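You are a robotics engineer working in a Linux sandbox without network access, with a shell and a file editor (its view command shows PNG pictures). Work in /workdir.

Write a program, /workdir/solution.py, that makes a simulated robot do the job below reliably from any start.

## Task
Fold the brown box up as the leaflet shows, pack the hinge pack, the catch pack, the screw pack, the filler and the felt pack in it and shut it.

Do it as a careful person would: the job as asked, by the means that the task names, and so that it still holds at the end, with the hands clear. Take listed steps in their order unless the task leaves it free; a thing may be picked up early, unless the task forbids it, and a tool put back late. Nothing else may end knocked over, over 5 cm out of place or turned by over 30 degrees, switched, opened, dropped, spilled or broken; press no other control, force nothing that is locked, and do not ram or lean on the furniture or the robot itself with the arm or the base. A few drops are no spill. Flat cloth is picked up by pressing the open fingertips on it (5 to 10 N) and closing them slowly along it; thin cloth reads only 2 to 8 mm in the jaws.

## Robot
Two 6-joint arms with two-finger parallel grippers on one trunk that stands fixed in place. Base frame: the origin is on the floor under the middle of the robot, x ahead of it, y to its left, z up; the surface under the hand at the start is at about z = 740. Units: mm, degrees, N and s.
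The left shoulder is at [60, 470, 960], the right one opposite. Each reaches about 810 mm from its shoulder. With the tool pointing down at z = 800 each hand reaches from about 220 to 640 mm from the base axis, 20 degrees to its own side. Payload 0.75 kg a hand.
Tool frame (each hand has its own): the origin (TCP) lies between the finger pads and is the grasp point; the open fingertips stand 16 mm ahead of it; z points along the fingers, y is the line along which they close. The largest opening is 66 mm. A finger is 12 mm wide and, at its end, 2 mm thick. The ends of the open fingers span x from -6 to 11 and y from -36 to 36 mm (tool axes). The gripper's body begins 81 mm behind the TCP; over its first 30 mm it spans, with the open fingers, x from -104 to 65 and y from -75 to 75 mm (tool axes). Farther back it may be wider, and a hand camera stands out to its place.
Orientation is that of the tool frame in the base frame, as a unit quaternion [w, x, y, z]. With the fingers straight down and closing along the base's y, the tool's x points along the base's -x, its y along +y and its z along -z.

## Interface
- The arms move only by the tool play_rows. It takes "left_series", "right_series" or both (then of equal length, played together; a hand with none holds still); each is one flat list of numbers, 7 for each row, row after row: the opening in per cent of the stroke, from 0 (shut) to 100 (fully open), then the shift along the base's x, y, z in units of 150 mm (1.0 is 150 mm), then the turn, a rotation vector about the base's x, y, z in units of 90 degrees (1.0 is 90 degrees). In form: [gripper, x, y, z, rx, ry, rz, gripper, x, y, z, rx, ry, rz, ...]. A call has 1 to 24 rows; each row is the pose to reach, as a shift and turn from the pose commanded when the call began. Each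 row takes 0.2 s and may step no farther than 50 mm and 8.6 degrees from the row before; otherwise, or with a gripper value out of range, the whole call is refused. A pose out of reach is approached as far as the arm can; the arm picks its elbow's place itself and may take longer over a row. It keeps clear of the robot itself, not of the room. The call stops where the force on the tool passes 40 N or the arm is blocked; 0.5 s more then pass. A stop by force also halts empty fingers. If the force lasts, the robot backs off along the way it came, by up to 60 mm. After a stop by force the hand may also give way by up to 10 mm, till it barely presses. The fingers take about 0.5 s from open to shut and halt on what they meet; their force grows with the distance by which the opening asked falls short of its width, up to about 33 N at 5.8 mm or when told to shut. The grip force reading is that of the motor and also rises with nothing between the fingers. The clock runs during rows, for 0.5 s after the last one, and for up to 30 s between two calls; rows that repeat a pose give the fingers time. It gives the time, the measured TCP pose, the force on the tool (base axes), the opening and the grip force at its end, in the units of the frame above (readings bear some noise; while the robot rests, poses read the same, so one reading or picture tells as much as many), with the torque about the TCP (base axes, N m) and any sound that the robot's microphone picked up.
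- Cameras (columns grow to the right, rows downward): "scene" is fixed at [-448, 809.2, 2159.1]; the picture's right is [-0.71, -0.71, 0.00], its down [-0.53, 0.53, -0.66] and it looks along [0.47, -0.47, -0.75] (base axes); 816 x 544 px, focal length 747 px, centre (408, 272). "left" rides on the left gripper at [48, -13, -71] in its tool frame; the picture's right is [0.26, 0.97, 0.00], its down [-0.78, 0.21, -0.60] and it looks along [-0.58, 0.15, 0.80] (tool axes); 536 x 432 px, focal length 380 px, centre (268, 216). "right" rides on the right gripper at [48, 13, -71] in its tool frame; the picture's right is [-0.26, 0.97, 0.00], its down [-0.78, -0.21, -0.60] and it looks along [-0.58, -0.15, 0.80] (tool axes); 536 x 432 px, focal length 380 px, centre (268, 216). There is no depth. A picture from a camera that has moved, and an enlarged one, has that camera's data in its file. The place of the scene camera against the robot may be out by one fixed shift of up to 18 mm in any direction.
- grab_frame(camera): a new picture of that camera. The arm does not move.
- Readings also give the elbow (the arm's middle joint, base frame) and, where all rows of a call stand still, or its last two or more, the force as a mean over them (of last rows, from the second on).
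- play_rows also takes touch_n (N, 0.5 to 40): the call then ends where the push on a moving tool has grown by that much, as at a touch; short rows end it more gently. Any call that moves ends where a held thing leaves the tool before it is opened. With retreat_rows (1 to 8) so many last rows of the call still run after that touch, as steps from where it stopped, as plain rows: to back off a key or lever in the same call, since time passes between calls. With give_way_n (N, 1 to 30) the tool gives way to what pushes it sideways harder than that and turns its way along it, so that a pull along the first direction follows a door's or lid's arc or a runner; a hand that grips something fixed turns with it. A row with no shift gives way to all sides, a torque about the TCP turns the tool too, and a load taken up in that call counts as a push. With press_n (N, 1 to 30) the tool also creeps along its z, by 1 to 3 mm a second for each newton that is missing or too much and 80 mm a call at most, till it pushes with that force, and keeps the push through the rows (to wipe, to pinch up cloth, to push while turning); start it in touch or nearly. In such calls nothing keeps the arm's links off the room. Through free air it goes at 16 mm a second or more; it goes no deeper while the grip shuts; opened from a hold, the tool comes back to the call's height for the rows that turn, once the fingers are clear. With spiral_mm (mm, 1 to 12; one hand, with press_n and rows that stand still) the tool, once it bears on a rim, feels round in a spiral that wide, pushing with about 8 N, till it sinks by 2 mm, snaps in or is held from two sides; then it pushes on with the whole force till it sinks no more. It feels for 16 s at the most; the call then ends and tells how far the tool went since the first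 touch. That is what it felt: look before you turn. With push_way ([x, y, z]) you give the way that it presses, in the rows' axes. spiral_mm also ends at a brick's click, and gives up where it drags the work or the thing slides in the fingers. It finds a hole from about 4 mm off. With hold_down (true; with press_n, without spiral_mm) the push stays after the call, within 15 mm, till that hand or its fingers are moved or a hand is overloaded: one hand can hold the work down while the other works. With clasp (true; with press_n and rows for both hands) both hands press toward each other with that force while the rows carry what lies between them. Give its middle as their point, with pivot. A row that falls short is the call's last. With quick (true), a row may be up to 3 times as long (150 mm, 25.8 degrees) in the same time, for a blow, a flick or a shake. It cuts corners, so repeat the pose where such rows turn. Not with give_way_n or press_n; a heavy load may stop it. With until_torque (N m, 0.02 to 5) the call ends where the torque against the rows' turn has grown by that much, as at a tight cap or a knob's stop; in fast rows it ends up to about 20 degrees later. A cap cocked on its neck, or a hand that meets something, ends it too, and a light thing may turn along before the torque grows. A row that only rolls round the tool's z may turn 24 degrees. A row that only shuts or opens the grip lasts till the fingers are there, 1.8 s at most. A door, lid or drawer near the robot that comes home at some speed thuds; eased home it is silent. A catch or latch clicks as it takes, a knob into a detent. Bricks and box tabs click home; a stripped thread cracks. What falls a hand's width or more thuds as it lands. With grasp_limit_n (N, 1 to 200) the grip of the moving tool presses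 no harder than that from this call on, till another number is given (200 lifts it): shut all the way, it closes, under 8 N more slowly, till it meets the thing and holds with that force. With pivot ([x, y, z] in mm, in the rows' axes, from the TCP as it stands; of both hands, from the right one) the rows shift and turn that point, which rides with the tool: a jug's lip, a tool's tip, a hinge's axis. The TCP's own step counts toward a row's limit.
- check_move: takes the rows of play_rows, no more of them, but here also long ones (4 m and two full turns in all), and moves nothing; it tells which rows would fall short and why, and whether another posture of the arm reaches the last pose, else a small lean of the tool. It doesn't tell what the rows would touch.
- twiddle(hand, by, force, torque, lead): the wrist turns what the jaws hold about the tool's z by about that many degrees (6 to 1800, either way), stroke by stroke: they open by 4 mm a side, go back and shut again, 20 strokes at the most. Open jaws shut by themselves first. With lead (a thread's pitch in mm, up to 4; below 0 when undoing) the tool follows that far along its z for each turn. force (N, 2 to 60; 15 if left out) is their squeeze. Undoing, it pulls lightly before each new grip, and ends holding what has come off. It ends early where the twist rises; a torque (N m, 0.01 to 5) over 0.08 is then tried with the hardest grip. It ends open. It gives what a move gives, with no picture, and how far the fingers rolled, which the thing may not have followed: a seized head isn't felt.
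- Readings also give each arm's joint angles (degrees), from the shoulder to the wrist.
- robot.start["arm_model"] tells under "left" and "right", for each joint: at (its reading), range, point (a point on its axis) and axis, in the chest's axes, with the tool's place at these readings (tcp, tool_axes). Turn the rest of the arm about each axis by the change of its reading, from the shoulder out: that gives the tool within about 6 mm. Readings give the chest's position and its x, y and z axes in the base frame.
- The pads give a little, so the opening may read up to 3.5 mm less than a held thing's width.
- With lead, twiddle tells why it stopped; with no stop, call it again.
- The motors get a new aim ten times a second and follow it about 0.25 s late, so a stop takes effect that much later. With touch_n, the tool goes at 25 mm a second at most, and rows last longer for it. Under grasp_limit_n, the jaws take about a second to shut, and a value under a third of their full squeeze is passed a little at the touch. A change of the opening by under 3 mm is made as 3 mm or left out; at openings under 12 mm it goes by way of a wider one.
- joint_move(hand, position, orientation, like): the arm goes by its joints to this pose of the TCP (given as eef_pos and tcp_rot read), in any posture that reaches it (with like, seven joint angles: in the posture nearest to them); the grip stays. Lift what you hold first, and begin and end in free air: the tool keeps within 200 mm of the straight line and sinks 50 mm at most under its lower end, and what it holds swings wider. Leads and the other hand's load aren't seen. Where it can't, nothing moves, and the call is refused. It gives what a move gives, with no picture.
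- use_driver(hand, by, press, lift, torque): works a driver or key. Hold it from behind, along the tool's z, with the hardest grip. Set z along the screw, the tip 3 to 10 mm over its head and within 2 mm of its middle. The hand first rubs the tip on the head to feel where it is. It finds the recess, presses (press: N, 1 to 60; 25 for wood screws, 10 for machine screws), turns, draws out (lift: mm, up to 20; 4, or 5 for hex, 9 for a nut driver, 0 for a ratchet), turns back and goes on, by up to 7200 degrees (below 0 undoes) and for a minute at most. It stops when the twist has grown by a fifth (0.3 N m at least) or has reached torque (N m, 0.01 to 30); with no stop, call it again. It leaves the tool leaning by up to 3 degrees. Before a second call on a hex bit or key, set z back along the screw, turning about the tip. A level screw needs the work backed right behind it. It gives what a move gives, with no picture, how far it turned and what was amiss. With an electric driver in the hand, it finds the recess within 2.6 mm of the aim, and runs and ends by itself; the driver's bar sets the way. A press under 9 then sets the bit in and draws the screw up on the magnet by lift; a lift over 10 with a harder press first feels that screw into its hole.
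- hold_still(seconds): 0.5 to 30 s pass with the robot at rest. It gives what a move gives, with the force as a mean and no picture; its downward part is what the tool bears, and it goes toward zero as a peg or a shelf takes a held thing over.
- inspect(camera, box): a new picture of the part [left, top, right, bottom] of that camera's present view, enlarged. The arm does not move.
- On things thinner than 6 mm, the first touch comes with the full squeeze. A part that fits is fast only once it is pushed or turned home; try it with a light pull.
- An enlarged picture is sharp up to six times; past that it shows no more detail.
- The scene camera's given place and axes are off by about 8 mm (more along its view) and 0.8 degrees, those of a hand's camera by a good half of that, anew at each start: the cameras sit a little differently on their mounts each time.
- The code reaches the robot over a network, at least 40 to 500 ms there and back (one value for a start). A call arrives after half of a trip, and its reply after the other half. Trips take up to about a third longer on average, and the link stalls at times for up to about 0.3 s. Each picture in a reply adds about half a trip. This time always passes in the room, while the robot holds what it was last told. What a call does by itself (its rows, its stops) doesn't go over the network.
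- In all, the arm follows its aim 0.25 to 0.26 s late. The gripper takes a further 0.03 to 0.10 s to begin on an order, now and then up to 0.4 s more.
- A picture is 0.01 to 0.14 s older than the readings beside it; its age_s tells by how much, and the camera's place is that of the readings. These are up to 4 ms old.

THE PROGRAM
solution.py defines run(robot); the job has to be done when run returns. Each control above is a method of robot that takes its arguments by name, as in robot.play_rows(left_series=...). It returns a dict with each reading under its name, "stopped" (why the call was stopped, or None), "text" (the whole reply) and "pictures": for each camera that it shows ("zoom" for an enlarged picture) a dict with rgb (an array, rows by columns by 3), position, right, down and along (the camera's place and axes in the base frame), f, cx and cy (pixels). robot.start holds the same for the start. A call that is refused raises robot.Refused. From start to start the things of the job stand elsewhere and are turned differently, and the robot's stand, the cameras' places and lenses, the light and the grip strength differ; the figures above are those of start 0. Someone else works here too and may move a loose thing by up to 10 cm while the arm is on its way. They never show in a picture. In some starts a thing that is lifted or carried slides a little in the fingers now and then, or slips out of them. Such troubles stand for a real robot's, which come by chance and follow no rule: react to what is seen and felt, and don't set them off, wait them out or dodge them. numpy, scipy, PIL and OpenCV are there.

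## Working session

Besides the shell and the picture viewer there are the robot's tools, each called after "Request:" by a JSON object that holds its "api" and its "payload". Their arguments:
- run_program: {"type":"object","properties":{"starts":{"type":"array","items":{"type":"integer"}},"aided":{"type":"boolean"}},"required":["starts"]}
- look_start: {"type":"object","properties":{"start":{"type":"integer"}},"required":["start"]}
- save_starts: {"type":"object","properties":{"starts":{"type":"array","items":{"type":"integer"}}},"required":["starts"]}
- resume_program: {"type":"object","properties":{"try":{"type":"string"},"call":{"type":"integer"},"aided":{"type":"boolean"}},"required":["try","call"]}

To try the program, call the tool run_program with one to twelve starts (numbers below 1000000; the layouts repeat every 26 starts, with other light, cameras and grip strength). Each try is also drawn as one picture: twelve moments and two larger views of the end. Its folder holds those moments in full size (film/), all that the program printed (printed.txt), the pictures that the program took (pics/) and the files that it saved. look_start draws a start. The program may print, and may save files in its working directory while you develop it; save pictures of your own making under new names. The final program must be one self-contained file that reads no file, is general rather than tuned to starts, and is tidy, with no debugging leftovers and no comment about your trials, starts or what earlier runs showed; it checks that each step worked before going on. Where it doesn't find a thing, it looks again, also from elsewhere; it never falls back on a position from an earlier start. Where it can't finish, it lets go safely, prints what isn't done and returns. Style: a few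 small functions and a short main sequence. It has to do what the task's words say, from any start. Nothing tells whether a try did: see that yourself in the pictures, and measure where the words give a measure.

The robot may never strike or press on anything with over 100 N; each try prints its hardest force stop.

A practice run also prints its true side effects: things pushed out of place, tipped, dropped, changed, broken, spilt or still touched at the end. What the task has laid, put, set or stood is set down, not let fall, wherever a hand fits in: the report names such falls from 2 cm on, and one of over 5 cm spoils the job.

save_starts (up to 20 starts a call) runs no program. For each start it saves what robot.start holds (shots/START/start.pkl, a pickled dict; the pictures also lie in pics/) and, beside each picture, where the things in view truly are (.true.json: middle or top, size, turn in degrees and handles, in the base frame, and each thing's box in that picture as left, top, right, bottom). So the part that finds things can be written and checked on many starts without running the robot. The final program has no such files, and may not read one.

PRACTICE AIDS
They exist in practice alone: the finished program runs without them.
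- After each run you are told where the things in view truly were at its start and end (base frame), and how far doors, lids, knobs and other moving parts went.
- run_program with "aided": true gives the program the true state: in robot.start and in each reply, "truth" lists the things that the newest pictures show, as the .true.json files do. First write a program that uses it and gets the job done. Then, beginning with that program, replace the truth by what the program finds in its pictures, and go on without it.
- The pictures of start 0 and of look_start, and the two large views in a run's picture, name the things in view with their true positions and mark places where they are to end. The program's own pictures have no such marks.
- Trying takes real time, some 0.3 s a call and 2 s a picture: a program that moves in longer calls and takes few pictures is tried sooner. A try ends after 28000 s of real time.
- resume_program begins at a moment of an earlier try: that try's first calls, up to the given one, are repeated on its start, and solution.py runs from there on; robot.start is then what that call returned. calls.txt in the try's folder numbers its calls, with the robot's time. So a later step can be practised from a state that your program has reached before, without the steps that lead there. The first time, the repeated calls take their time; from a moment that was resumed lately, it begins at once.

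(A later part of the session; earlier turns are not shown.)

```bash
cd /workdir/src; cat c_cell.py
```

```text
# ---------------------------------------------------------------- moving the arms

Way = namedtuple("Way", "p R gap force", defaults=(None, None, None, None))
TIP = (4, 0, 16)


class Arm:
    """One arm: its calibration, and the orders that bring its soft joints to a pose and make them push."""

    def __init__(self, hand, reading):
        self.hand, self.offset, self.shift, self.lens = hand, np.zeros(6), np.zeros(3), np.zeros(6)
        self.trim, self.drift = np.zeros((2, 6)), np.zeros(6)
        self.take_over(reading)

    def take_over(self, reading):
        """Go on from where the arm is, as at the start or after a stop."""
        self.q, self.sent = self.joints(reading), self.read_pose(reading)
        gap = 0 if reading[self.hand + "_finger_force"] > 2 else min(reading[self.hand + "_opening"], 66)
        self.aim = Way(*self.pose(reading), gap, np.zeros(3))

    def read_pose(self, reading):
        return np.array(reading[self.hand + "_eef_pos"]), from_quat(reading[self.hand + "_tcp_rot"])

    def joints(self, reading):
        return np.delete(reading[self.hand + "_joint angles"], 2) + self.offset

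    def pose(self, reading):
        q, (p, R) = self.joints(reading), self.read_pose(reading)
        (p0, R0), (p1, R1) = forward(self.hand, q - self.offset), forward(self.hand, q)
        return p + p1 - p0 + self.shift, R1 @ R0.T @ R

    def order(self, way):
        """The pose to command for a way-point, and its joint angles."""
        q = inverse(self.hand, way.p - self.shift, way.R, self.q)
        if q is None:
            raise Trouble(f"the {self.hand} hand cannot reach {way.p.round()}")
        self.drift, self.q, self.aim = np.clip(self.drift + (q - self.q) / 0.06, -1, 1), q, way
        sag, play = sag_and_play(self.hand, q)
        push = np.degrees(torques(self.hand, q, way.p + way.R @ TIP - shoulder(self.hand), way.force) / STIFFNESS)
        trim = (self.trim[0] * (1 - self.drift) + self.trim[1] * (1 + self.drift)) / 2
        told = q - self.offset - sag + play * self.drift + push + trim
        p, R = forward(self.hand, told)
        return p + [-0.3, -0.3 * SIDE[self.hand], 0.5], R, told

    def learn(self, before, reading):
        """After a move through free air, trim each joint's order for the way that it went."""
        now = self.joints(reading)
        went, short = (now - before) * self.drift, (self.q - now) * self.drift
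        for j in np.flatnonzero((np.abs(self.drift) == 1) & (went > -0.05) & ((went > 0.1) | (short > 0))):
            k = int(self.drift[j] > 0)
            self.trim[k, j] = np.clip(self.trim[k, j] + self.q[j] - now[j], -1, 1)

    def rows(self, ways, step):
        """Way-points in full, cut into short steps; what a way-point leaves out stays as it was."""
        rows = [self.aim]
        for way in ways:
            a = rows[-1]
            b = Way(*(old if new is None else np.asarray(new, float) for new, old in zip(way, a)))
            n = int(np.ceil(max(steps_between(a, b, step, 5.5), np.linalg.norm(b.force - a.force) / 4)))
            rows += [Way(*between(a, b, i / n), b.gap, a.force + (b.force - a.force) * i / n) for i in range(1, n + 1)]
        return rows[1:]


class Mirror:
    """The robot as seen in a mirror that swaps left and right."""

    def __init__(self, robot, reading):
        self.robot, self.Refused, self.start = robot, robot.Refused, self.reflect(reading)

    def __getattr__(self, tool_name):
        return lambda **arguments: self.reflect(getattr(self.robot, tool_name)(**self.reflect(arguments)))

    def reflect(self, values):
        reflected = {}
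        for key, value in values.items():
            if isinstance(value, dict):
                value = self.reflect(value)
            elif key in ("hand", "camera"):
                value = OTHER[value]
            elif key.endswith("series"):
                value = (np.reshape(value, (-1, 7)) * (1, 1, -1, 1, -1, 1, -1)).ravel().tolist()
            elif key.endswith(("tcp_rot", "orientation")):
                value = np.multiply(value, (1, -1, 1, -1)).tolist()
            elif key.endswith(("eef_pos", "ft_force", "position")) or "rgb" in values and key in ("right", "down", "along"):
                value = np.multiply(value, (1, -1, 1)).tolist()
            hand, *rest = key.partition("_")
            reflected[key if "rgb" in values else "".join([OTHER.get(hand, hand), *rest])] = value
        return reflected


class Cell:
    """The robot's two arms, and the box and the packs as they were last seen."""

    def __init__(self, robot):
        self.robot, self.reading, self.heard = robot, robot.start, ""
        self.arms = {hand: Arm(hand, robot.start) for hand in SIDE}
        self.centre, self.yaw, self.angles = np.array([400, 0, TABLE]), 0.0, dict.fromkeys(PANELS, 0)
        self.packs, self.views = {}, []

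    def place(self, point):
        return self.centre + rz(self.yaw) @ point

    def at(self, point, R, tip=TIP, gap=None, force=None):
        """The way-point that puts a point of the tool at a point of the box's frame."""
        B = rz(self.yaw)
        return Way(self.place(point) - B @ R @ tip, B @ R, gap, None if force is None else B @ force)

    def where(self, hand, tip=TIP):
        p, R = self.arms[hand].pose(self.reading)
        return (p + R @ tip - self.centre) @ rz(self.yaw)

    def move(self, step=24, free=False, limit=None, **ways):
        """Play way-points for one hand or both."""
        rows = {hand: self.arms[hand].rows(ways[hand], step) for hand in ways}
        count = max(map(len, rows.values()))
        if FAKE: FAKE.check(self, rows)  #dev
        before = {hand: arm.joints(self.reading) for hand, arm in self.arms.items()}
        series, last = [], {hand: arm.sent for hand, arm in self.arms.items()}
        for i in range(count):
            goal = {hand: arm.order(rows[hand][min(i, len(rows[hand]) - 1)])[:2] if hand in rows else arm.sent
                    for hand, arm in self.arms.items()}
            n = int(np.ceil(max(steps_between(last[hand], goal[hand], 49, 8.5) for hand in SIDE)))
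            series += [{hand: (*between(last[hand], goal[hand], k / n), self.arms[hand].aim.gap) for hand in SIDE}
                       for k in range(1, n + 1)]
            last = goal
        for part in np.array_split(series, np.ceil(len(series) / 24)):
            self.play(part, {"grasp_limit_n": limit} if limit else {})
        for hand in ways if free else ():
            self.arms[hand].learn(before[hand], self.reading)

    def play(self, series, options):
        for hand, arm in self.arms.items():
            numbers = [(gap / 0.66, *(p - arm.sent[0]) / 150, *rotvec(R @ arm.sent[1].T) / 90)
                       for p, R, gap in (row[hand] for row in series)]
            options = {**options, hand + "_series": np.ravel(numbers).tolist()}
            arm.sent = series[-1][hand][:2]
        self.note(self.robot.play_rows(**options))

    def note(self, reading):
        self.reading = reading
        self.heard += "".join(line for line in reading["text"].splitlines() if line.startswith("heard"))
        odd(reading)  #dev
        if reading["stopped"]:
            raise Trouble(reading["stopped"])
        if "out of reach" in reading["text"]:
            raise Trouble("a hand could not get where it was sent")

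    def jump(self, hand, way):
        """Go by the joints, which also makes the commanded pose known exactly."""
        arm = self.arms[hand]
        arm.q = np.r_[arm.q[:3], 0, 70, 0]
        p, R, told = arm.order(Way(way.p, way.R, arm.aim.gap, np.zeros(3)))
        arm.sent = p, R
        self.note(self.robot.joint_move(hand=hand, position=p.tolist(), like=np.insert(told, 2, 0).tolist(),
                                        orientation=np.roll(Rotation.from_matrix(R).as_quat(), 1).tolist()))

    def settle(self, *hands, within=0.8):
        """Nudge hands in free air until they are where they were sent."""
        for _ in range(3):
            off = [self.arms[hand] for hand in hands]
            off = [arm for arm in off if np.linalg.norm(arm.aim.p - arm.pose(self.reading)[0]) > within]
            if not off:
                return
            for arm in off:
                error = arm.q - arm.joints(self.reading)
                arm.drift = np.sign(error) * (np.abs(error) > [0.04, 0.04, 0.06, 0.15, 0.1, 0.3])
            self.move(free=True, **{arm.hand: [Way()] for arm in off})

    def bear(self, force, *hands, urge=0.0, rounds=2):
        """Correct the push of hands on the table to this force, and urge them on where they are held back."""
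        for _ in range(rounds):
            more = {hand: np.r_[urge * (self.arms[hand].aim.p - self.arms[hand].pose(self.reading)[0])[:2],
                                0.7 * (self.reading[hand + "_ft_force"][2] - force)] for hand in hands}
            if (np.abs([*more.values()]) < (1.1, 1.1, 2.2)).all():
                return
            self.move(**{hand: [Way(force=np.clip(self.arms[hand].aim.force + more[hand], (-12, -12, -36), (12, 12, 0)))] * 2
                         for hand in hands})
            for hand in hands: say(self, hand, 'bear')  #dev

    def against(self, hand, ways, step=24):
        """Move one hand while the other, which holds the work down, pushes back."""
        rows, down = self.arms[hand].rows(ways, step), self.arms[OTHER[hand]].aim.force[2]
        self.move(45, **{hand: rows, OTHER[hand]: [Way(force=(*-0.55 * row.force[:2], down)) for row in rows]})

    def swing(self, hand, q):
        """Go to a posture in a straight line of the joints."""
        self.move(**{hand: [Way(*forward(hand, step)) for step in np.linspace(self.arms[hand].q, q, 9)[1:]]})

    def wait(self, seconds):
        self.note(self.robot.hold_still(seconds=seconds))

    def rise(self, height, *hands):
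        """Stop pushing, then go straight up."""
        self.move(**{hand: [Way(force=(0, 0, 0)), Way(self.arms[hand].aim.p + height * UP)] for hand in hands})
```

```bash
cd /workdir/src; cat d_see.py
```

```text
# ---------------------------------------------------------------- seeing

FINGER = np.array([(x, y, z) for xs, ys, z in (((-4, 12), (30, 38), 18), ((-29, 32), (33, 60), -45)) for x in xs for y in ys])


def grow(mask, pixels):
    return cv2.dilate(mask.astype(np.uint8), cv2.getStructuringElement(cv2.MORPH_ELLIPSE, (2 * pixels + 1,) * 2)) > 0


def shrink(mask, pixels):
    return ~grow(~mask, pixels)


class View:
    """A hand camera's picture, white-balanced on the blue table and sorted by colour."""

    def __init__(self, arm, reading, picture):
        self.arm, self.q = arm, arm.joints(reading) - arm.offset
        self.f, self.middle = picture["f"], np.array([picture["cx"], picture["cy"]]) - 0.5
        self.shape = picture["rgb"].shape[:2]
        p, R = forward(arm.hand, self.q)
        self.mount = (picture["position"] - p) @ R, R.T @ np.transpose([picture[k] for k in ("right", "down", "along")])
        self.place()
        p, R = arm.pose(reading)
        free = self.cover([p + (FINGER * (1, s, 1)) @ R.T for s in (1, -1)]) == 0
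        free[[0, -1]] = free[:, [0, -1]] = False
        rgb = cv2.GaussianBlur(picture["rgb"].astype(np.float32), (0, 0), 0.8) + 4
        red, blue, bright = np.log(rgb[..., 0] / rgb[..., 1]), np.log(rgb[..., 2] / rgb[..., 1]), rgb.max(2)
        table = free & (blue - red > 0.2) & (bright > 70)
        if table.sum() > 3000:
            red, blue = red - np.median(red[table]) - 0.21, blue - np.median(blue[table]) + 0.21
            bright = bright / np.median(bright[table]) * 140
        self.red, self.blue, self.bright, self.free = red, blue, bright, free
        self.table, self.card = self.like(-0.22, 0.22, 0.17, 50), shrink(self.like(0.2, -0.33, 0.2, 50), 1)
        self.outline = grow(self.card, 1) & grow(self.table, 12)
        other = free & (bright > 35) & ~self.like(0.2, -0.33, 0.2, 0)
        self.evidence = cv2.GaussianBlur(np.float32(grow(self.card, 1)) - np.maximum(self.table, np.float32(0.6) * other), (0, 0), 1)

    def like(self, red, blue, within, bright):
        """Where the colour, as the logarithms of red and blue over green, is near this one."""
        return self.free & (np.hypot(self.red - red, self.blue - blue) < within) & (self.bright > bright)

    def place(self):
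        """Work out from the arm's calibration where the camera truly was."""
        arm = self.arm
        p, R = forward(arm.hand, self.q + arm.offset)
        self.eye, self.axes = p + arm.shift + R @ (self.mount[0] + arm.lens[:3]), R @ spin(arm.lens[3:]) @ self.mount[1]

    def on_plane(self, pixels, height):
        rays = np.c_[(pixels - self.middle) / self.f, np.ones(len(pixels))] @ self.axes.T
        return self.eye + rays * (TABLE + height - self.eye[2]) / np.minimum(rays[:, 2:], -0.01)

    def hull(self, corners):
        """The outline of a convex solid, in sixteenths of a pixel."""
        seen = (corners - self.eye) @ self.axes
        return cv2.convexHull(np.int32(16 * (self.middle + self.f * seen[:, :2] / np.maximum(seen[:, 2:], 10))))

    def cover(self, solids):
        """The pixels that some convex solids, given by their corners, would hide."""
        mask = np.zeros(self.shape, np.uint8)
        for corners in solids:
            cv2.fillConvexPoly(mask, self.hull(corners), 1, shift=4)
        return mask

    def borders(self):
        """Points, finer than pixels, where card meets table."""
        near, level, points = grow(self.card, 4) & grow(shrink(self.table, 1), 4), self.red - self.blue - BORDER, []
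        for step in ((0, 1), (1, 0)):
            after = np.roll(level, np.negative(step), (0, 1))
            found = np.nonzero((near & (level * after < 0))[:-1, :-1])
            points += [(np.transpose(found) + np.outer(level[found] / (level - after)[found], step))[:, ::-1]]
        return np.vstack(points)


BORDER = 0.12


def picture(cell, hand):
    cell.wait(0.5)
    return View(cell.arms[hand], cell.reading, cell.robot.grab_frame(camera=hand)["pictures"][hand])


def lookout(hand, x=400, y=330, height=310, heading=90, lean=-5):
    """An open hand high over its own side of the table."""
    return Way(np.array([x, -SIDE[hand] * y, TABLE + height]), tool(SIDE[hand] * heading, lean), 66, np.zeros(3))


def blank_distance():
    """A function that tells how far points of the box's frame lie outside the flat blank."""
    inside = np.zeros((4000, 2400), np.uint8)
    for panel in PANELS.values():
        cv2.fillConvexPoly(inside, np.int32(np.add(panel.outline, (300, 600)) * 64), 1, shift=4)
    inside = shrink(grow(inside, 8), 8).astype(np.uint8)
    field = (cv2.distanceTransform(1 - inside, cv2.DIST_L2, 5) - cv2.distanceTransform(inside, cv2.DIST_L2, 5)) / 4
    field = cv2.GaussianBlur(field, (0, 0), 1.5).astype(float) + 0.12
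    return lambda points: map_coordinates(field, (4 * (points[:, 1::-1] + (600, 300))).T, order=1, mode="nearest")


def fit_arms(cell, views):
    """Fit the joints' offsets and the cameras' places so that all views agree on the flat blank; tell if they do."""
    distance, borders = blank_distance(), [view.borders()[::6] for view in views]
    spread = np.array(2 * [1.5, 1, 1, 3, 2, 3, 6, 6, 4, 3, 3, 5, 0.5, 0.5, 0.5] + [200, 200, 200])

    def seen(x, height):
        x = x * spread
        for arm, part in zip(cell.arms.values(), (x[:15], x[15:30])):
            arm.offset, arm.shift, arm.lens = part[:6], part[6:9], part[9:]
        cell.centre, cell.yaw = np.array([400 + x[30], x[31], TABLE]), x[32]
        for view in views:
            view.place()
        return (np.vstack([v.on_plane(pixels, height) for v, pixels in zip(views, borders)]) - cell.centre) @ rz(cell.yaw)

    def refine(x):
        for scale in np.geomspace(30, 0.8, 20):
            low, high = seen(x, 0), seen(x, 3)
            misfit = np.minimum(distance(low), distance(high))
            points = np.where((misfit < distance(low))[:, None], high, low)
            slope = np.transpose([distance(points + step) - distance(points - step) for step in 0.5 * np.eye(3)])
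            J = np.array([((seen(x + 1e-4 * step, 3) - high) * slope).sum(1) for step in np.eye(33)]) / 1e-4
            weighted = J * 0.1 / (1 + (misfit / scale) ** 2) ** 2 / max(scale / 2, 1) ** 2
            x = x - np.linalg.solve(weighted @ J.T + np.eye(33), weighted @ misfit + x)
        return np.mean(np.abs(np.minimum(distance(seen(x, 0)), distance(seen(x, 3)))) < 1.5)

    rough = seen(np.zeros(33), 3)[::8]
    guesses = [min((np.abs(distance((rough - (x, y, 0)) @ rz(yaw))).clip(0, 30).sum(), x, y, yaw)
                   for x, y in product(range(-100, 201, 20), range(-260, 261, 20))) for yaw in range(-180, 180, 10)]
    return any(refine(np.r_[np.zeros(30), guess[1:]] / spread) > 0.6 for guess in sorted(guesses)[:8])


TOUR = [(44, 25, 73, 10, 53, -20), (44, 31, 84, 13, 37, 21), (12, 7, 147, 103, 33, -8), (8, -1, 117, 51, 45, 142),
        (12, 5, 113, 34, 60, 40), (51, 44, 60, -19, 100, 97), (66, 43, 58, -37, 106, -11), (56, 2, 137, -74, 37, -18),
        (51, 39, 76, -42, 86, -103), (43, 44, 66, -32, 102, -45)]


def survey(cell):
    """Look at the flat blank from many postures of each arm, to find it and to calibrate the arms on it."""
    for hand in SIDE:
        cell.jump(hand, lookout(hand))
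    for turn in (0, 6, -6):
        views = []
        for hand in SIDE:
            for q in TOUR:
                cell.swing(hand, np.add(q, (turn, 0, 0, 0, 0, 0)))
                views.append(picture(cell, hand))
            cell.move(**{hand: [lookout(hand)]})
        if fit_arms(cell, views):
            for arm in cell.arms.values(): log('cal', arm.offset, arm.shift, arm.lens)  #dev
            return
    raise Trouble("the flat blank is not to be seen")


def climb(score, x, steps):
    """Improve x by steps along each axis, which grow finer; give the best score and x."""
    best, steps = (score(x), tuple(x)), np.diag(np.array(steps, float))
    while steps[0, 0] > 0.2:
        better = max((score(best[1] + step), tuple(best[1] + step)) for step in [*steps, *-steps])
        best, steps = (better, steps) if better[0] > best[0] else (best, steps / 2)
    return best


def fit_box(cell, views, creases):
    """Fit the box's place and these creases' angles to the views; give the share of its outline that is left unexplained."""
    def covers(solids, pose):
        solids = [corners @ rz(pose[2]).T + (*pose[:2], TABLE) for corners in solids]
        return [(view, view.cover(solids)) for view in views]

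    def score(solids, pose):
        return sum(cv2.mean(view.evidence * cover)[0] * cover.size for view, cover in covers(solids, pose))

    def fit(first_step):
        pose, angles = (*cell.centre[:2], cell.yaw), dict(cell.angles)
        for step, span in ((first_step, 190), (4, 8), (1, 0)):
            solids = list(box_solids(angles))
            best, pose = climb(lambda pose: score(solids, pose), pose, (step, step, step / 4))
            for name in creases:
                options = np.unique(np.clip(angles[name] + np.arange(-span, span + 1, 10 if span > 8 else 2), -50 * ("ear" in name), 104))
                angles[name] = max(options, key=lambda a: score(box_solids({**angles, name: a}), pose)
                                   - 60 * np.tanh(abs(a - cell.angles[name]) / 15))
        return best, pose, angles

    _, pose, cell.angles = max(fit(0), fit(32), key=lambda result: result[0])
    cell.centre, cell.yaw = np.array([*pose[:2], TABLE]), pose[2]
    wrong = sum(np.where(cover, view.table, view.outline).sum() for view, cover in covers(box_solids(cell.angles), pose))
    return wrong / sum(view.outline.sum() for view in views)


def withdraw(cell, **where):
    """Both hands go up and back to their lookouts."""
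    raised = {hand: Way(np.r_[arm.aim.p[:2], max(arm.aim.p[2], TABLE + 130)]) for hand, arm in cell.arms.items()}
    cell.move(45, **{hand: [raised[hand], lookout(hand, **where)] for hand in SIDE})


def look(cell, expected):
    """See where the box is and how the limbs that were worked on stand; what is hidden is taken to be as expected."""
    centre, yaw, angles = cell.centre, cell.yaw, {**cell.angles, **expected}
    creases = [name for name in PANELS if limb(name) in map(limb, expected)]
    for where in ({}, {"y": 260, "lean": -15}, {"x": 330, "y": 300, "heading": 60, "lean": -10}):
        withdraw(cell, **where)
        cell.centre, cell.yaw, cell.angles = centre, yaw, dict(angles)
        cell.views = [picture(cell, hand) for hand in SIDE]
        unexplained = fit_box(cell, cell.views, creases)
        seen(cell, unexplained)  #dev
        if unexplained < 0.3:
            return
    raise Trouble("the box is not to be made out")


def fit_pack(view, name):
    """How well a pack's shape and colours fit into a view at best, from 0 to 1, and its x, y and yaw there."""
    own, white = view.like(*PACKS[name].colour, 35), view.like(0, -0.05, 0.17, 60)
    body = shrink(grow(own | white, 4), 4)
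    ground = (view.table | grow(view.card, 1)) & ~body
    evidence = cv2.GaussianBlur(np.float32(body) - ground, (0, 0), 1)
    score = lambda pose: (evidence * view.cover([pack_solid(name, *pose)])).sum()
    labels = grow(shrink(white & (view.bright > 120), 2), 10)
    _, _, stats, middles = cv2.connectedComponentsWithStats(np.uint8(grow(own & labels, 2)))
    best = 0, (0, 0, 0)
    for k in np.argsort(-stats[1:, cv2.CC_STAT_AREA])[:6] + 1:
        seed = view.on_plane(middles[[k]], 18)[0]
        if np.linalg.norm(seed - view.eye) < 650:
            pose = max(climb(score, (*seed[:2], yaw), (8, 8, 20)) for yaw in (0, 60, 120))[1]
            solid = pack_solid(name, *pose)
            inside, area = view.free & (view.cover([solid]) > 0), cv2.contourArea(view.hull(solid)) / 256
            around = grow(inside, int(np.sqrt(area) / 8) + 1) & view.free & ~inside
            if own[inside].sum() > 0.03 * area and white[inside].sum() > 0.15 * area:
                fit = (inside & ~ground).sum() / (max(area, inside.sum()) + (around & ~ground).sum())
                best = max(best, (fit, pose))
    return best


def spot_packs(view, least=0.81):
    """The packs that a view shows; where two fit in one place, the better counts."""
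    fits = {name: fit_pack(view, name) for name in PACKS}
    return {name: np.array(pose) for name, (fit, pose) in fits.items() if fit > least and not any(
        rival > fit and np.hypot(*np.subtract(pose, place)[:2]) < 25 for rival, place in fits.values())}
```

```bash
cd /workdir/src; cat e_moves.py f_tray.py
```

```text
# ---------------------------------------------------------------- ways of handling card

def lowest(R, y=0):
    """The corner of a fingertip that meets the table first."""
    return (10 if R[2, 0] < -0.08 else -2 if R[2, 0] > 0.08 else 4, y, 16)


def hold(cell, hand, x, y, R, force, over=110):
    """Press the card on the table with shut fingers."""
    at = lambda z, **more: cell.at((x, y, z), R, lowest(R), **more)
    cell.move(free=True, **{hand: [at(over, gap=0), at(14)]})
    cell.settle(hand, within=2)
    cell.move(8, **{hand: [at(3), at(3, force=-1.15 * force * UP)]})
    cell.bear(force, hand)
    say(cell, hand, 'hold', lowest(R))  #dev


class Edge:
    """A crease, the free edge beyond it, and an open hand whose outer finger works on that edge."""

    def __init__(self, cell, hand, name, spot, reach, R):
        self.cell, self.hand, self.name, self.reach, self.R = cell, hand, name, reach, R
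        self.outward = np.array([*PANELS[name].outward, 0.0])
        self.crease = np.array([*np.where(self.outward[:2], PANELS[name].crease, spot), 1.5])
        self.outer, self.gap = np.sign(R[:, 1] @ self.outward), 66

    def tip(self):
        return lowest(self.R, self.outer * self.gap / 2)

    def at(self, angle, scoop=6, radius=0, drop=0, push=0, lift=0):
        """The outer fingertip at the edge, pushing along the card and lifting across it."""
        c, s = cos_sin(angle)
        along, across = c * self.outward + s * UP, c * UP - s * self.outward
        point = self.crease + (self.reach + radius) * along - 1.2 * across - drop * UP
        R = spin(scoop * np.cross(UP, self.outward)) @ self.R
        return self.cell.at(point, R, self.tip(), self.gap, lift * across - push * along)

    def found(self):
        """The fingertip's angle and distance from the crease."""
        tip = self.cell.where(self.hand, self.tip()) - self.crease
        return np.degrees(np.arctan2(tip[2], tip @ self.outward)), np.hypot(tip[2], tip @ self.outward)

    def move(self, ways, step=24):
        self.cell.against(self.hand, ways, step)
        say(self.cell, self.hand, str(self.name), self.tip())  #dev

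    def come_down(self, scoop, height):
        self.cell.move(free=True, **{self.hand: [self.at(0, scoop, 8, -height), self.at(0, scoop, 8, -10)]})
        self.cell.settle(self.hand)

    def pry(self, lift, path):
        """Raise the edge off the table by the pad's friction, along a path of (angle, scoop, radius, push)."""
        _, scoop, _, push = path[0]
        self.move([self.at(0, scoop, 6, -2), self.at(0, scoop, 6, 2, lift=-1), self.at(0, scoop, 0, 2, 2, -1),
                   self.at(0, scoop, 0, 2, push, -1), self.at(0, scoop, 0, 1, push)], 4)
        self.follow(lift, path)

    def follow(self, lift, path):
        self.move([self.at(a, k, radius, push=push, lift=lift * min(1, a / 10)) for a, k, radius, push in path], 4)

    def drop(self, angle, scoop):
        """Let a raised edge spring back, and draw the finger away from it."""
        self.move([self.at(0.7 * angle, scoop, push=3, lift=1), self.at(0.5 * angle, scoop, 11)], 6)

    def bend_over(self, top, force, seconds):
        """From under the raised edge push the panel over to top, let its crease set there, and ease it back."""
        self.move([self.at(0, 6, 10, -25), self.at(0, 6, 8, -6)], 12)
        self.move([self.at(a, drop=drop, push=push, lift=lift) for a, drop, push, lift in
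                   ((22, 13, 0, 0), (24, 13, 4, 2), (32, 11, 4, 4), (45, 8, 3, 4), (60, 8, 1, 4))], 6)
        ways = []
        for a in np.arange(64, top + 2, 4):
            self.gap = np.interp(a, (60, 84), (66, 30))
            ways.append(self.at(a, radius=-8, lift=np.interp(a, (top - 25, top), (4, force))))
        self.move(ways, 8)
        for _ in range(seconds // 2):
            force = np.clip(force + 0.7 * (top - self.found()[0]), 3, 18)
            self.move([self.at(top, radius=-8, lift=force)] * 6)
        self.move([self.at(a - 4, radius=-6) for a in np.linspace(top - 6, 0.45 * top, 6)], 10)
        self.cell.rise(55, self.hand)


def crease_up(edge):
    """Pry a short panel up, so that it stays clear of the table. A small first lift lets the pad bite deeper."""
    path = [(a, 6, 0, np.interp(a, (20, 27, 50), (22, 20, 8))) for a in (5, 10, 15, 20, 27, 35, 43, 50)]
    edge.come_down(6, 90)
    for count in (2, 5, 5, 5):
        edge.pry(5, path[:count])
        if count > 2 and edge.found()[1] > edge.reach - 8:
            edge.follow(5, path[count:])
            return edge.drop(50, 6)
        edge.drop(path[count - 1][0], 6)


def check_grip(cell, hand, low, high, what):
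    if FAKE: return  #dev
    if not low < cell.reading[hand + "_opening"] < high:
        raise Trouble(f"{what} is not between the fingers")


def on_front(cell, z=25, tilt=0, **more):
    """The left hand astride the rolled front wall, with the tray tilted forward about that wall's foot."""
    T, foot = spin([-tilt, 0, 0]), np.array([0, 103, 0])
    return cell.at(foot + T @ (0, -5, z), T @ tool(0, 0), **more)


def pinch_front(cell):
    cell.move(free=True, left=[on_front(cell, 110, gap=40), on_front(cell, 65)])
    cell.settle("left", within=1.5)
    cell.move(12, free=True, left=[on_front(cell)])
    cell.move(left=[Way(gap=0)] * 3)
    say(cell, 'left', 'pinched')  #dev
    check_grip(cell, "left", 5, 13, "the front wall")


def shifting(cell, x, y):
    """Move the box's frame, step by step, until it stands square at this place."""
    start, goal = (cell.centre, rz(cell.yaw)), (np.array([x, y, TABLE]), np.eye(3))
    for share in (0.1, 0.3, 0.55, 0.8, 1):
        cell.centre, B = between(start, goal, share)
        cell.yaw = rotvec(B)[2]
        yield


def drag(cell, x, y):
    """Pull the formed tray by its front wall until it stands square at this place."""
    pinch_front(cell)
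    cell.move(10, left=[on_front(cell) for _ in shifting(cell, x, y)])
    say(cell, 'left', 'dragged')  #dev
    release(cell, "left")


def release(cell, hand, gap=40, height=85):
    cell.move(**{hand: [Way(force=(0, 0, 0))]})
    cell.move(**{hand: [Way(gap=gap)] * 3})
    cell.rise(height, hand)
# ---------------------------------------------------------------- steps 2 to 5: the tray

def slide(cell, x, y):
    """Press on the flat blank with both hands and push it until it lies square at this place."""
    spots = {"left": (60, tool(-85, 32)), "right": (-230, tool(90, 28))}

    def both(height, **more):
        return {hand: cell.at((0, spot, height), R, lowest(R), **more) for hand, (spot, R) in spots.items()}

    cell.move(free=True, **{hand: [both(110, gap=0)[hand], both(12)[hand]] for hand in SIDE})
    cell.move(8, **{hand: [way, Way(force=-13 * UP)] for hand, way in both(3).items()})
    for _ in shifting(cell, x, y):
        cell.move(10, **{hand: [way] for hand, way in both(3).items()})
        for hand in SIDE: say(cell, hand, 'slid')  #dev
        cell.bear(12, *SIDE, urge=0.5, rounds=1)
    cell.bear(12, *SIDE, urge=0.6, rounds=5)
    cell.rise(110, *SIDE)


def fold_side(cell, s):
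    hand, t = ("left", 1) if s < 0 else ("right", -1)
    R, holder = (tool(-90, 28), tool(80, 42)) if s < 0 else (tool(90, 42), tool(-85, 42))
    edge = Edge(cell, hand, ("side", s), 25 if s < 0 else -50, 53.5, R)
    spot = (20, 0) if s < 0 else (-5, -20)
    cell.move(**{hand: [edge.at(0, 6, 8, -120)], OTHER[hand]: [cell.at((*spot, 130), holder)]})
    hold(cell, OTHER[hand], *spot, holder, 24)
    crease_up(edge)
    cell.rise(10, OTHER[hand])
    hold(cell, OTHER[hand], -20 * s, -40 * t, holder, 21, 20)
    edge.crease[1] = 45 * t
    edge.bend_over(150, 11, 14)
    cell.rise(110, OTHER[hand])


def on_side(s, height, y, inward=0, angle=85):
    """A point on a side wall that stands almost upright."""
    R, shift = panel_frame(("side", s), {("side", s): angle})
    return R @ [s * (101.5 + height), y, inward] + shift


def fold_ear(cell, s, t):
    """One hand pinches the side wall while the other's shut fingers sweep its ear round."""
    hand = "left" if t > 0 else "right"
    other, holder = OTHER[hand], spin([0, 5 * s, 0]) @ tool(90 * t, 41)

    def sweep(angle, radius=42, height=36):
        c, n = cos_sin(angle)
        y, inward = 98.2 + radius * c + 1.5 * n + 6 * np.clip(4 * n, -1, 1), radius * n - 1.5 * c - 9 * np.clip(4 * c, -1, 1)
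        return cell.at(on_side(s, height, t * y, inward), tool(-90 * t, 28), gap=0)

    cell.move(free=True, **{other: [cell.at(on_side(s, 90, -50 * t), holder, gap=33)], hand: [sweep(-50, 56, 90)]})
    cell.move(15, free=True, **{other: [cell.at(on_side(s, 34, -20 * t), holder)], hand: [sweep(-50, 56)]})
    cell.settle(*SIDE, within=1.5)
    cell.move(**{other: [Way(gap=0)] * 3 + [Way(force=-8 * UP)]})
    say(cell, other, 'pinched')  #dev
    check_grip(cell, other, 0.5, 6, "the side wall")
    cell.move(8, **{hand: [sweep(a, np.interp(a, (-30, 15, 45), (54, 46, 42))) for a in np.linspace(-30, 154, 13)]})
    cell.wait(8)
    say(cell, hand, 'held')  #dev
    cell.move(10, **{hand: [sweep(a) for a in (130, 110, 90, 72)]})
    cell.move(**{other: [cell.at(on_side(s, 34, -20 * t, 0, 90), tool(90 * t, 41), force=(0, 0, 0))] * 2})
    cell.move(**{other: [Way(gap=33)] * 2})
    cell.rise(60, *SIDE)


def tilted(angle):
    """Fingers that close along y and lean toward +y."""
    return spin([angle, 0, 0]) @ tool(0, 0)


def pry_front(cell):
    edge = Edge(cell, "left", "front", 0, 111, tool(0, 0))
    edge.come_down(10, 90)
    edge.pry(3.5, [(2, 10, 0, 22), (4.5, 12, 0, 20), (8, 18, 0, 16)])
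    edge.drop(8, 25)
    edge.pry(3.5, [(2, 28, 0, 15), (4.5, 30, 0, 11), (10, 33, -1, 7), (16, 38, -2, 5), (24, 44, -4, 3), (33, 48, -7, 1),
                   (45, 50, -12, 0), (60, 50, -18, 0), (75, 45, -20, 0)])
    edge.move([edge.at(a, 45, radius) for a, radius in ((60, -20), (45, -18), (30, -10), (15, 12))], 12)
    cell.move(left=[cell.at((0, 245, 60), tilted(-45)), Way(gap=0), Way()])


def raise_front(cell):
    """Go under the raised front wall with shut fingers and push it upright."""
    cell.move(8, left=[cell.at(point, tilted(-42)) for point in ((0, 226, 22), (0, 222, 8), (0, 200, 7))])
    say(cell, 'left', 'under')  #dev
    spots = [outside("inner", 0, 188, {"front": angle}, 1) for angle in np.linspace(12, 90, 8)]
    cell.against("left", [cell.at(point, tilted(-42), force=2.5 * inward) for point, inward in spots], 12)
    say(cell, 'left', 'front')  #dev


def raise_curled_front(cell):
    """Push a front wall that has sprung back from the roll upright, with the leading finger above its inner wall."""
    at = lambda y, z: cell.at((0, y, z), tilted(-35), (4, 31, 16), 60)
    cell.move(free=True, left=[at(200, 110), at(200, 33)])
    cell.against("left", [at(103, 33)], 8)
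    say(cell, 'left', 'front again')  #dev


def roll_front(cell, start):
    """Roll the inner wall over the ears, until the left hand stands astride both walls."""
    def push_over(angle):
        """The leading fingertip on the inner wall, and the other finger clear of the front wall's top."""
        lean = np.interp(angle, (15, 60, 90, 120), (42, 25, 15, 0))
        gap = np.interp(angle, (10, 30, 60, 90), (0, 22, 54, 46))
        spot = np.interp(angle, (30, 90, 150), (188, 195, 208))
        top, (c, s) = min(90, 0.75 * angle), cos_sin(angle)
        point = outside("inner", 0, spot, {"front": 90, "top": top, "inner": angle - top})[0]
        return cell.at(point, tilted(-lean), (4, -gap / 2 - 1, 16), gap, (0, -max(7 * c, 0) - 3 * (angle < 100), -7 * s))

    for angles in np.arange(start + 5, 151, 5).reshape(-1, 5):
        cell.angles.update(front=50, top=0.4 * angles[0], inner=0.25 * angles[0])
        cell.against("left", [push_over(a) for a in angles], 8)
        say(cell, 'left', f'roll {angles[-1]}')  #dev


def close_roll(cell, height, gap):
    """Pinch the foot of both walls. The tabs rub on the base, so the pinch twists to lift the inner wall."""
    cell.move(left=[Way(gap=gap)] * 2)
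    for push in (3, 7, 11, 15):
        cell.against("left", [on_front(cell, height, -3, force=-push * UP), Way()], 6)
        say(cell, 'left', 'low')  #dev
        if cell.where("left")[2] < height + 2:
            break
    cell.move(left=[Way(force=(0, 0, 0))])
    cell.move(left=[Way(gap=0)] * 6)
    say(cell, 'left', 'closed')  #dev
    for tilt in (2, 7, 12, 17):
        if cell.reading["left_opening"] > 11:
            cell.move(left=[on_front(cell, height, tilt)] * 3)
            say(cell, 'left', f'twist {tilt}')  #dev
    cell.move(left=[on_front(cell, height)] * 3)
    say(cell, 'left', 'upright')  #dev
    return cell.reading["left_opening"] < 11


def press_tabs(cell):
    """Press the roll down beside the left hand's pinch, and squeeze, so that the tabs click into their slots."""
    at = lambda x, y, z, **more: cell.at((x, y, z), tool(22, 45, -90), **more)
    cell.move(limit=13, left=[Way()] * 3)
    cell.rise(110, "right")
    cell.move(right=[at(-84, -20, 120)])
    cell.move(free=True, right=[at(-89, 80, 100), at(-74, 97, 68)])
    cell.settle("right")
    cell.move(4, right=[at(-74, 97, 58, force=-3 * UP), Way(force=-20 * UP)])
    for push in range(24, 49, 4):
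        if cell.reading["right_ft_force"][2] < (24 if "click" in cell.heard else 32):
            cell.move(right=[Way(force=-push * UP)] * 2)
            say(cell, 'right', f'pressed {push}')  #dev
    for gap in (0, 20, 0):
        cell.move(limit=200, left=[Way(gap=gap)] * 4)
        say(cell, 'left', 'squeezed')  #dev
    cell.move(4, right=[Way(force=(0, 0, 0)), at(-78, 97, 68)])
    cell.move(right=[Way(gap=14)] * 3 + [at(-105, 85, 95), at(-80, -60, 130)])
    release(cell, "left")


def fold_front(cell):
    """Steps 4 and 5: stand the front wall up, roll it over the ears and click its tabs home."""
    if "click" in cell.heard:
        return
    cell.move(left=[cell.at((0, 190, 125), tool(0, 0))], right=[cell.at((0, -45, 120), tool(80, 35))])
    hold(cell, "right", 0, -45, tool(80, 35), 22)
    if cell.angles["top"] + cell.angles["inner"] < 50:
        pry_front(cell)
        raise_front(cell)
        roll_front(cell, 0)
    else:
        raise_curled_front(cell)
        roll_front(cell, 100)
    if not any(close_roll(cell, height, gap) for height, gap in ((10, 44), (8, 36), (7, 36), (7, 30))):
        raise Trouble("the roll does not close")
    check_grip(cell, "left", 7, 11, "the rolled wall")
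    press_tabs(cell)
    if FAKE: cell.heard = 'click'  #dev
    if "click" not in cell.heard:
        raise Trouble("the tabs did not click")
```

```bash
cd /workdir/src; cat g_lid.py h_packs.py i_main.py
```

```text
# ---------------------------------------------------------------- steps 6 to 8: the lid

def behind(angle, radius):
    """A point at this angle above the table and this distance from the back wall's crease."""
    c, s = cos_sin(angle)
    return np.array([0, -101.5 - radius * c, 1.5 + radius * s])


def flatten_lid(cell):
    cell.move(right=[cell.at((0, -330, 190), tool(0, 0))])
    hold(cell, "right", 0, -190, tool(0, 0), 10, 130)
    cell.wait(8)
    cell.rise(120, "right")
    say(cell, 'right', 'rest')  #dev


def raise_lid(cell):
    """Step 6: stand the back wall and the lid up, then lay them back to work on the lid's wings and flap."""
    def carry(angle, pull=0, gap=0, radius=282):
        force = pull * (behind(angle, 1) - behind(angle, 0))
        return cell.at(behind(angle, radius), tilted(np.clip(80 - angle, 8, 62)), (4, 0, 0), gap, force)

    if cell.angles["back"] + cell.angles["lid"] > 5:
        flatten_lid(cell)
    pinch_front(cell)
    cell.move(8, left=[on_front(cell, tilt=9)], right=[carry(25, gap=66, radius=350), carry(11, gap=66, radius=335)])
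    say(cell, 'left', 'tilted')  #dev
    cell.move(10, free=True, right=[carry(11, gap=66, radius=280), carry(14, gap=66, radius=280)])
    cell.move(right=[Way(gap=0)] * 3)
    say(cell, 'right', 'flap')  #dev
    check_grip(cell, "right", 0.5, 8, "the lid's flap")
    release(cell, "left")
    hold(cell, "left", 0, -25, tool(-90, 42), 19)
    for a, pull in ((17, 5), (17, 10), (22, 10), (28, 10), (35, 10), (45, 8), (55, 8), (70, 6), (80, 6), (90, 6)):
        cell.against("right", [carry(a, pull)], 15)
        say(cell, 'right', f'up {a}')  #dev
    for a in (70, 55, 40, 25, 15, 12):
        cell.against("right", [carry(a, 6)], 20)
        say(cell, 'right', f'down {a}')  #dev
    cell.against("right", [carry(12)])
    cell.move(right=[Way(gap=50)] * 3)
    cell.move(12, right=[carry(15, gap=50), carry(18, gap=50, radius=335)])
    say(cell, 'right', 'laid')  #dev
    cell.rise(70, "right")
    flatten_lid(cell)
    cell.rise(100, "left")


def fold_wing(cell, s):
    edge = Edge(cell, "right", ("wing", s), -262, 45, tool(90, 28 if s < 0 else 42))
    cell.move(right=[edge.at(0, 6, 8, -120)], left=[cell.at((0, -150, 130), tool(-90, 42))])
    hold(cell, "left", -25 * s, -235, tool(-90, 42), 24, 130)
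    crease_up(edge)
    edge.bend_over(160, 6, 12)
    cell.rise(120, "left")


def fold_flap(cell):
    edge = Edge(cell, "right", "flap", -15, 45.2, tool(0, 25))
    cell.move(right=[edge.at(0, 6, 8, -120)], left=[cell.at((0, -150, 130), tool(-90, 42))])
    hold(cell, "left", 5, -255, tool(-90, 45), 24, 130)
    crease_up(edge)
    edge.bend_over(105, 5, 4)
    cell.rise(120, "left")


def shut(cell):
    """Step 8: swing the lid over, bend its flap in behind the front wall, and press it home."""
    L = tilted(-55)

    def under(angle, radius, lean=60):
        return cell.at(behind(angle, radius), tilted(lean), gap=0)

    def astride(angle, push=0, back=89):
        """The upper fingertip on the lid, the lower one behind the back wall."""
        point = outside("lid", 0, -211, {"back": back, "lid": angle})[0]
        lean = min(np.degrees(np.arccos((point[1] + 105) / 66)), 62)
        return cell.at(point, tilted(lean), (4, 34, 16), 66, (0, push, 0))

    def corner(lid, lean, gap=45, down=0, push=0, back=43):
        """The left hand astride the flap's crease: one fingertip on the lid, the other in front of the flap."""
        point = outside("lid", 0, back - 347.8, {"back": 89, "lid": lid})[0]
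        return cell.at(point, tilted(-lean), (4, -gap / 2 - 1, 16), gap, (0, -push, -down))

    flat = cell.angles["back"] + cell.angles["lid"] < 14
    cell.move(right=[under(35, 345, 55), under(20, 350, 60), under(7.5, 310, 63)])
    if flat:
        pinch_front(cell)
        cell.move(8, left=[on_front(cell, tilt=10)])
    say(cell, 'left', 'tilted')  #dev
    cell.move(10, right=[under(9.5, 230, 63), under(20, 230, 72)])
    say(cell, 'right', 'under')  #dev
    if flat:
        cell.move(8, left=[on_front(cell)])
        release(cell, "left", 30, 52)
    else:
        cell.move(left=[cell.at((0, 190, 110), L)])
    cell.move(12, left=[cell.at((0, 130, 75), L), cell.at((0, 118, 46), L, gap=0), cell.at((0, 104, 46), L)])
    say(cell, 'left', 'backstop')  #dev
    for way in (under(20, 230, 72), under(35, 228, 72), under(50, 222, 72), under(65, 210, 70), under(72, 165, 65), under(72, 112, 62)):
        cell.move(12, right=[way])
        say(cell, 'right', 'stroke')  #dev
    for way in (astride(0, back=72), astride(0, back=72), astride(0, back=85), astride(15), astride(30)):
        cell.move(6, right=[way])
        say(cell, 'right', 'astride')  #dev
    cell.angles.update(back=70, lid=50)
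    for a in (40, 50, 58, 65):
        cell.move(6, right=[astride(a, 3)])
        say(cell, 'right', f'astride {a}')  #dev
    cell.move(12, free=True, left=[cell.at((0, 150, 46), L), cell.at((0, 150, 180), tilted(-25), gap=45), corner(48, 0, back=12)])
    say(cell, 'left', 'over', (4, -23.5, 16))  #dev
    cell.move(6, left=[corner(66, 0, down=1, back=30)])
    say(cell, 'left', 'on lid', (4, -23.5, 16))  #dev
    for lid, lean, back, push in ((67, 5, 35, 3), (68, 8, 40, 5), (69, 11, 45, 7), (75, 16, 45, 7), (82, 22, 44, 7)):
        cell.move(4, left=[corner(lid, lean, 45, 2, push, back)], right=[astride(65, push)])
        say(cell, 'left', f'flap {lid}', (4, -23.5, 16))  #dev
    cell.move(6, left=[corner(82, 12, 45, 2), corner(82, 5, 66, 2), corner(82, 5, 66, 2)], right=[astride(65, 1)])
    say(cell, 'left', 'let go', (4, -34, 16))  #dev
    cell.move(5, left=[corner(91, 5, 66, 5)])
    cell.wait(10)
    say(cell, 'left', 'home', (4, -34, 16))  #dev
    cell.move(8, right=[Way(force=(0, 0, 0)), cell.at((0, -110, 100), tilted(30))])
    cell.rise(60, "left")
    say(cell, 'left', 'off')  #dev
    cell.rise(100, "left", "right")
# ---------------------------------------------------------------- the things to pack

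SCANS = [(380, 340, 330, 0, -20), (300, 340, 330, 60, -20), (460, 520, 330, 60, -20), (340, 280, 330, 0, -20),
         (380, 460, 330, 0, -20), (470, 400, 300, 0, 0), (400, 190, 260, 90, -15)]


def grip(pose, R, height=0, gap=None):
    """The fingertips beside a thing, or this high over that place."""
    return Way(np.array([*pose[:2], TABLE + 7 + height]) - R @ TIP, R, gap, np.zeros(3))


def hover(pose, R):
    """From here the hand's camera sees the place to grip."""
    return Way(grip(pose, R).p + R @ (44, 0, -110), R, 66, np.zeros(3))


def hand_for(pose):
    return "left" if pose[1] > 0 else "right"


def in_reach(hand, way):
    """Whether a pose lies well within an arm's reach, with its wrist bent."""
    q = inverse(hand, way.p, way.R, (0, 0, 90, 0, 70, 0))
    return q is not None and q[2] > 40 and q[4] > 14 and (np.abs(q - LIMITS.T) > 5).all()


def way_to_grip(name, pose):
    """The lean and orientation of the best grip on a pack; far off or by the leaflet the hand leans."""
    hand, wanted = hand_for(pose), 30 if pose[0] > 530 and abs(pose[1]) < 400 else 0
    headings = range(0, 360, 15) if name == "filler" else (pose[2], pose[2] + 180)
    options = sorted((abs(lean - wanted) + 2 * abs(askew) + 3 * abs(tilt) + abs(wrap(heading - SIDE[hand] * (30 - wanted))) / 10,
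                      heading + askew, lean, tilt)
                     for heading, askew, lean, tilt in product(headings, (0, -12, 12, -24, 24), (0, 15, 25, 35), (0, -8, 8)))
    for _, heading, lean, tilt in options:
        R = rz(heading) @ spin([tilt, 0, 0]) @ tool(0, lean)
        if in_reach(hand, grip(pose, R)) and in_reach(hand, hover(pose, R)):
            return lean, R
    raise Trouble(f"the {name} is out of reach")


def scan(cell, names):
    """Look over the table from one place after another until these packs have been seen."""
    missing = set(names)
    for where in SCANS:
        cell.move(45, **{hand: [lookout(hand, *where)] for hand in SIDE})
        for view in [picture(cell, hand) for hand in SIDE]:
            for name, pose in spot_packs(view).items():
                if name in missing:
                    cell.packs[name] = pose
                    missing.remove(name)
                    seen_pack(cell, name)  #dev
        if not missing:
            return
    raise Trouble("not to be found: " + ", ".join(sorted(missing)))


def close_in(cell, name):
    """Hover over a pack until it is seen to lie where it was thought to; give the hand, its lean and orientation."""
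    for _ in range(5):
        pose = cell.packs[name]
        hand, (lean, R) = hand_for(pose), way_to_grip(name, pose)
        cell.move(40, **{hand: [hover(pose, R)]})
        now = spot_packs(picture(cell, hand)).get(name)
        if now is None:
            scan(cell, [name])
            continue
        cell.packs[name] = now
        seen_pack(cell, name)  #dev
        if np.linalg.norm(now[:2] - pose[:2]) < 12 and (name == "filler" or abs(wrap(now[2] - pose[2], 180)) < 6):
            return hand, lean, R
    raise Trouble(f"the {name} does not lie still")


def carry(cell, hand, name, R, goal, goal_R, height):
    """Pick a pack up and set it down elsewhere."""
    pose, width = cell.packs[name], PACKS[name].size[1]
    cell.move(free=True, **{hand: [grip(pose, R, 40), grip(pose, R, 22)]})
    cell.settle(hand, within=1.5)
    cell.move(10, free=True, **{hand: [grip(pose, R)]})
    for step, ways in ((24, [Way(gap=0)] * 5), (15, [grip(pose, R, height)]), (24, [grip(goal, goal_R, height)]),
                       (15, [grip(goal, goal_R, 26)]), (8, [grip(goal, goal_R, goal[2] - 1.5)])):
        cell.move(step, free=step > 8, limit=18, **{hand: ways})
        say(cell, hand, 'carry ' + name, truth=False)  #dev
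        check_grip(cell, hand, width - 7, width + 4, "the " + name)
    cell.move(limit=200, **{hand: [Way(gap=width + 7)] * 4})
    cell.rise(75, hand)
    cell.packs[name] = np.array([*goal[:2], rotvec(goal_R @ R.T)[2] + pose[2]])


def handy(name, pose):
    """Whether a pack lies clear of the folding and can be gripped from straight above."""
    return (pose[1] > 340 or pose[1] < -452) and np.linalg.norm(pose[:2] - shoulder(hand_for(pose))[:2]) < 560


def set_aside(cell, name):
    """Move a pack to a free place on its own side of the table."""
    hand, lean, R = close_in(cell, name)
    others = np.array([pose[:2] for other, pose in cell.packs.items() if other != name])
    spots = product(range(345, 561, 5), (380, 410)) if hand == "left" else product(range(345, 601, 5), (-480, -510))
    spot = max(spots, key=lambda spot: min(np.linalg.norm(others - spot, axis=1).min(), 95) - abs(spot[0] - 450) / 50 - abs(spot[1]) / 20)
    carry(cell, hand, name, R, (*spot, 0), tool(80 * SIDE[hand], lean), 34)


def unpacked(cell):
    """The packs that the last look does not show inside the tray."""
    if FAKE: return [name for name in PACKS if np.abs(cell.packs[name][:2] - cell.centre[:2]).max() > 80]  #dev
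    inside = [name for view in cell.views for name, pose in spot_packs(view, 0.55).items()
              if np.abs(pose[:2] - cell.centre[:2]).max() < 88]
    return [name for name in PACKS if name not in inside]


def pack(cell, name):
    hand, lean, R = close_in(cell, name)
    x, y, heading = PACKS[name].spot
    goal = cell.place((x, -SIDE[hand] * y, 3)) - TABLE * UP
    carry(cell, hand, name, R, goal, tool(cell.yaw + SIDE[hand] * heading, lean), 66)
# ---------------------------------------------------------------- the job

def let_go(cell):
    """Open the fingers and lift both hands away from wherever they are."""
    for gap, height in ((14, 0), (14, 90)):
        for arm in cell.arms.values():
            arm.take_over(cell.reading)
        with suppress(Trouble):
            cell.move(12, limit=200, **{hand: [Way(arm.aim.p + height * UP, gap=min(cell.reading[hand + "_opening"] + gap, 66)), Way()]
                                        for hand, arm in cell.arms.items()})
    for hand in SIDE:
        cell.jump(hand, lookout(hand))


def try_to(cell, what, action, *arguments):
    """Do a step and tell whether it ran through; where it does not, let go."""
    log(REC.i, 'STEP', what)  #dev
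    try:
        action(cell, *arguments)
        return True
    except (Trouble, cell.robot.Refused) as trouble:
        print(f"While trying to {what}: {trouble}")
        log(REC.i, 'TROUBLE', what, trouble)  #dev
        let_go(cell)
        return False


def bring(cell, x, y):
    """Move the box until it is seen to stand square at this place."""
    for slack in (1, 1, 1, 1.4, 1.8, 2.2, 2.6):
        if (np.abs([*cell.centre[:2] - (x, y), cell.yaw]) < np.multiply(slack, (5, 12, 3))).all():
            return
        try_to(cell, "move the box", drag if "click" in cell.heard else slide, x, y)
        look(cell, {})
    raise Trouble("could not move the box")


def fold(cell, what, places, expected, least, action, *arguments):
    """Try a fold, with the box at one place after another, until its creases are seen to stand at the least sum."""
    for place in places:
        if place:
            bring(cell, *place)
        worked = try_to(cell, what, action, *arguments)
        look(cell, expected if worked else {name: cell.angles[name] for name in expected})
        if worked and sum(cell.angles[name] for name in expected) >= least:
            return
    raise Trouble(f"could not {what}")


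def make_room(cell):
    scan(cell, PACKS)
    for name in sorted(PACKS, key=lambda name: cell.packs[name][0]):
        what = f"move the {name} aside"
        if not handy(name, cell.packs[name]) and not any(try_to(cell, what, set_aside, name) for _ in range(4)):
            raise Trouble(f"could not {what}")
    look(cell, {})


def fold_tray(cell):
    here = [(408, -5)] * 4
    fold(cell, "fold the far side", here, {("side", 1): 88}, 78, fold_side, 1)
    fold(cell, "fold the near side", [(x, -5) for x in (414, 414, 427, 427, 406)], {("side", -1): 88}, 78, fold_side, -1)
    for s, t in ((1, -1), (-1, -1), (-1, 1), (1, 1)):
        fold(cell, "fold an ear", here, {("ear", s, t): 88}, 55, fold_ear, s, t)
    cell.heard = ""
    fold(cell, "roll the front wall", here[:1] + [None] * 4, {"front": 90, "top": 90, "inner": 90}, 0, fold_front)


def fold_lid(cell):
    fold(cell, "raise the lid", [(400, 10)] * 4, {"back": 0, "lid": 0}, 0, raise_lid)
    fold(cell, "fold the near wing", [(x, 145) for x in (404, 404, 417, 417, 395)], {("wing", -1): 98}, 84, fold_wing, -1)
    fold(cell, "fold the far wing", [(398, 145)] * 4, {("wing", 1): 98}, 84, fold_wing, 1)
    fold(cell, "fold the flap", [(398, 145)] * 4, {"flap": 60}, 44, fold_flap)


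def pack_the_box(cell):
    bring(cell, 390, 0)
    for _ in range(15):
        missing = unpacked(cell)
        if not missing:
            return
        try_to(cell, f"pack the {missing[0]}", pack, missing[0])
        look(cell, {})
    raise Trouble("could not pack the " + " and the ".join(missing))


def shut_the_box(cell):
    fold(cell, "shut the box", [(390, 0), None, None, None], {"back": 90, "lid": 90, "flap": 90}, 262, shut)


def run(robot):
    robot = Rec(robot, *RESUME)  #dev
    cell = Cell(robot)
    stages = [make_room, fold_tray, fold_lid, pack_the_box, shut_the_box]
    try:
        survey(cell)
        if abs(wrap(cell.yaw)) > 90:
            cell = Cell(Mirror(robot, cell.reading))
            survey(cell)
        while stages:
            stages[0](cell)
            stages.pop(0)
    except (Trouble, robot.Refused) as trouble:
        with suppress(Trouble, robot.Refused):
            let_go(cell)
        print(f"Stopped: {trouble}. Not done: " + ", ".join(stage.__name__.replace("_", " ") for stage in stages))
        log('STOPPED', trouble)  #dev
```

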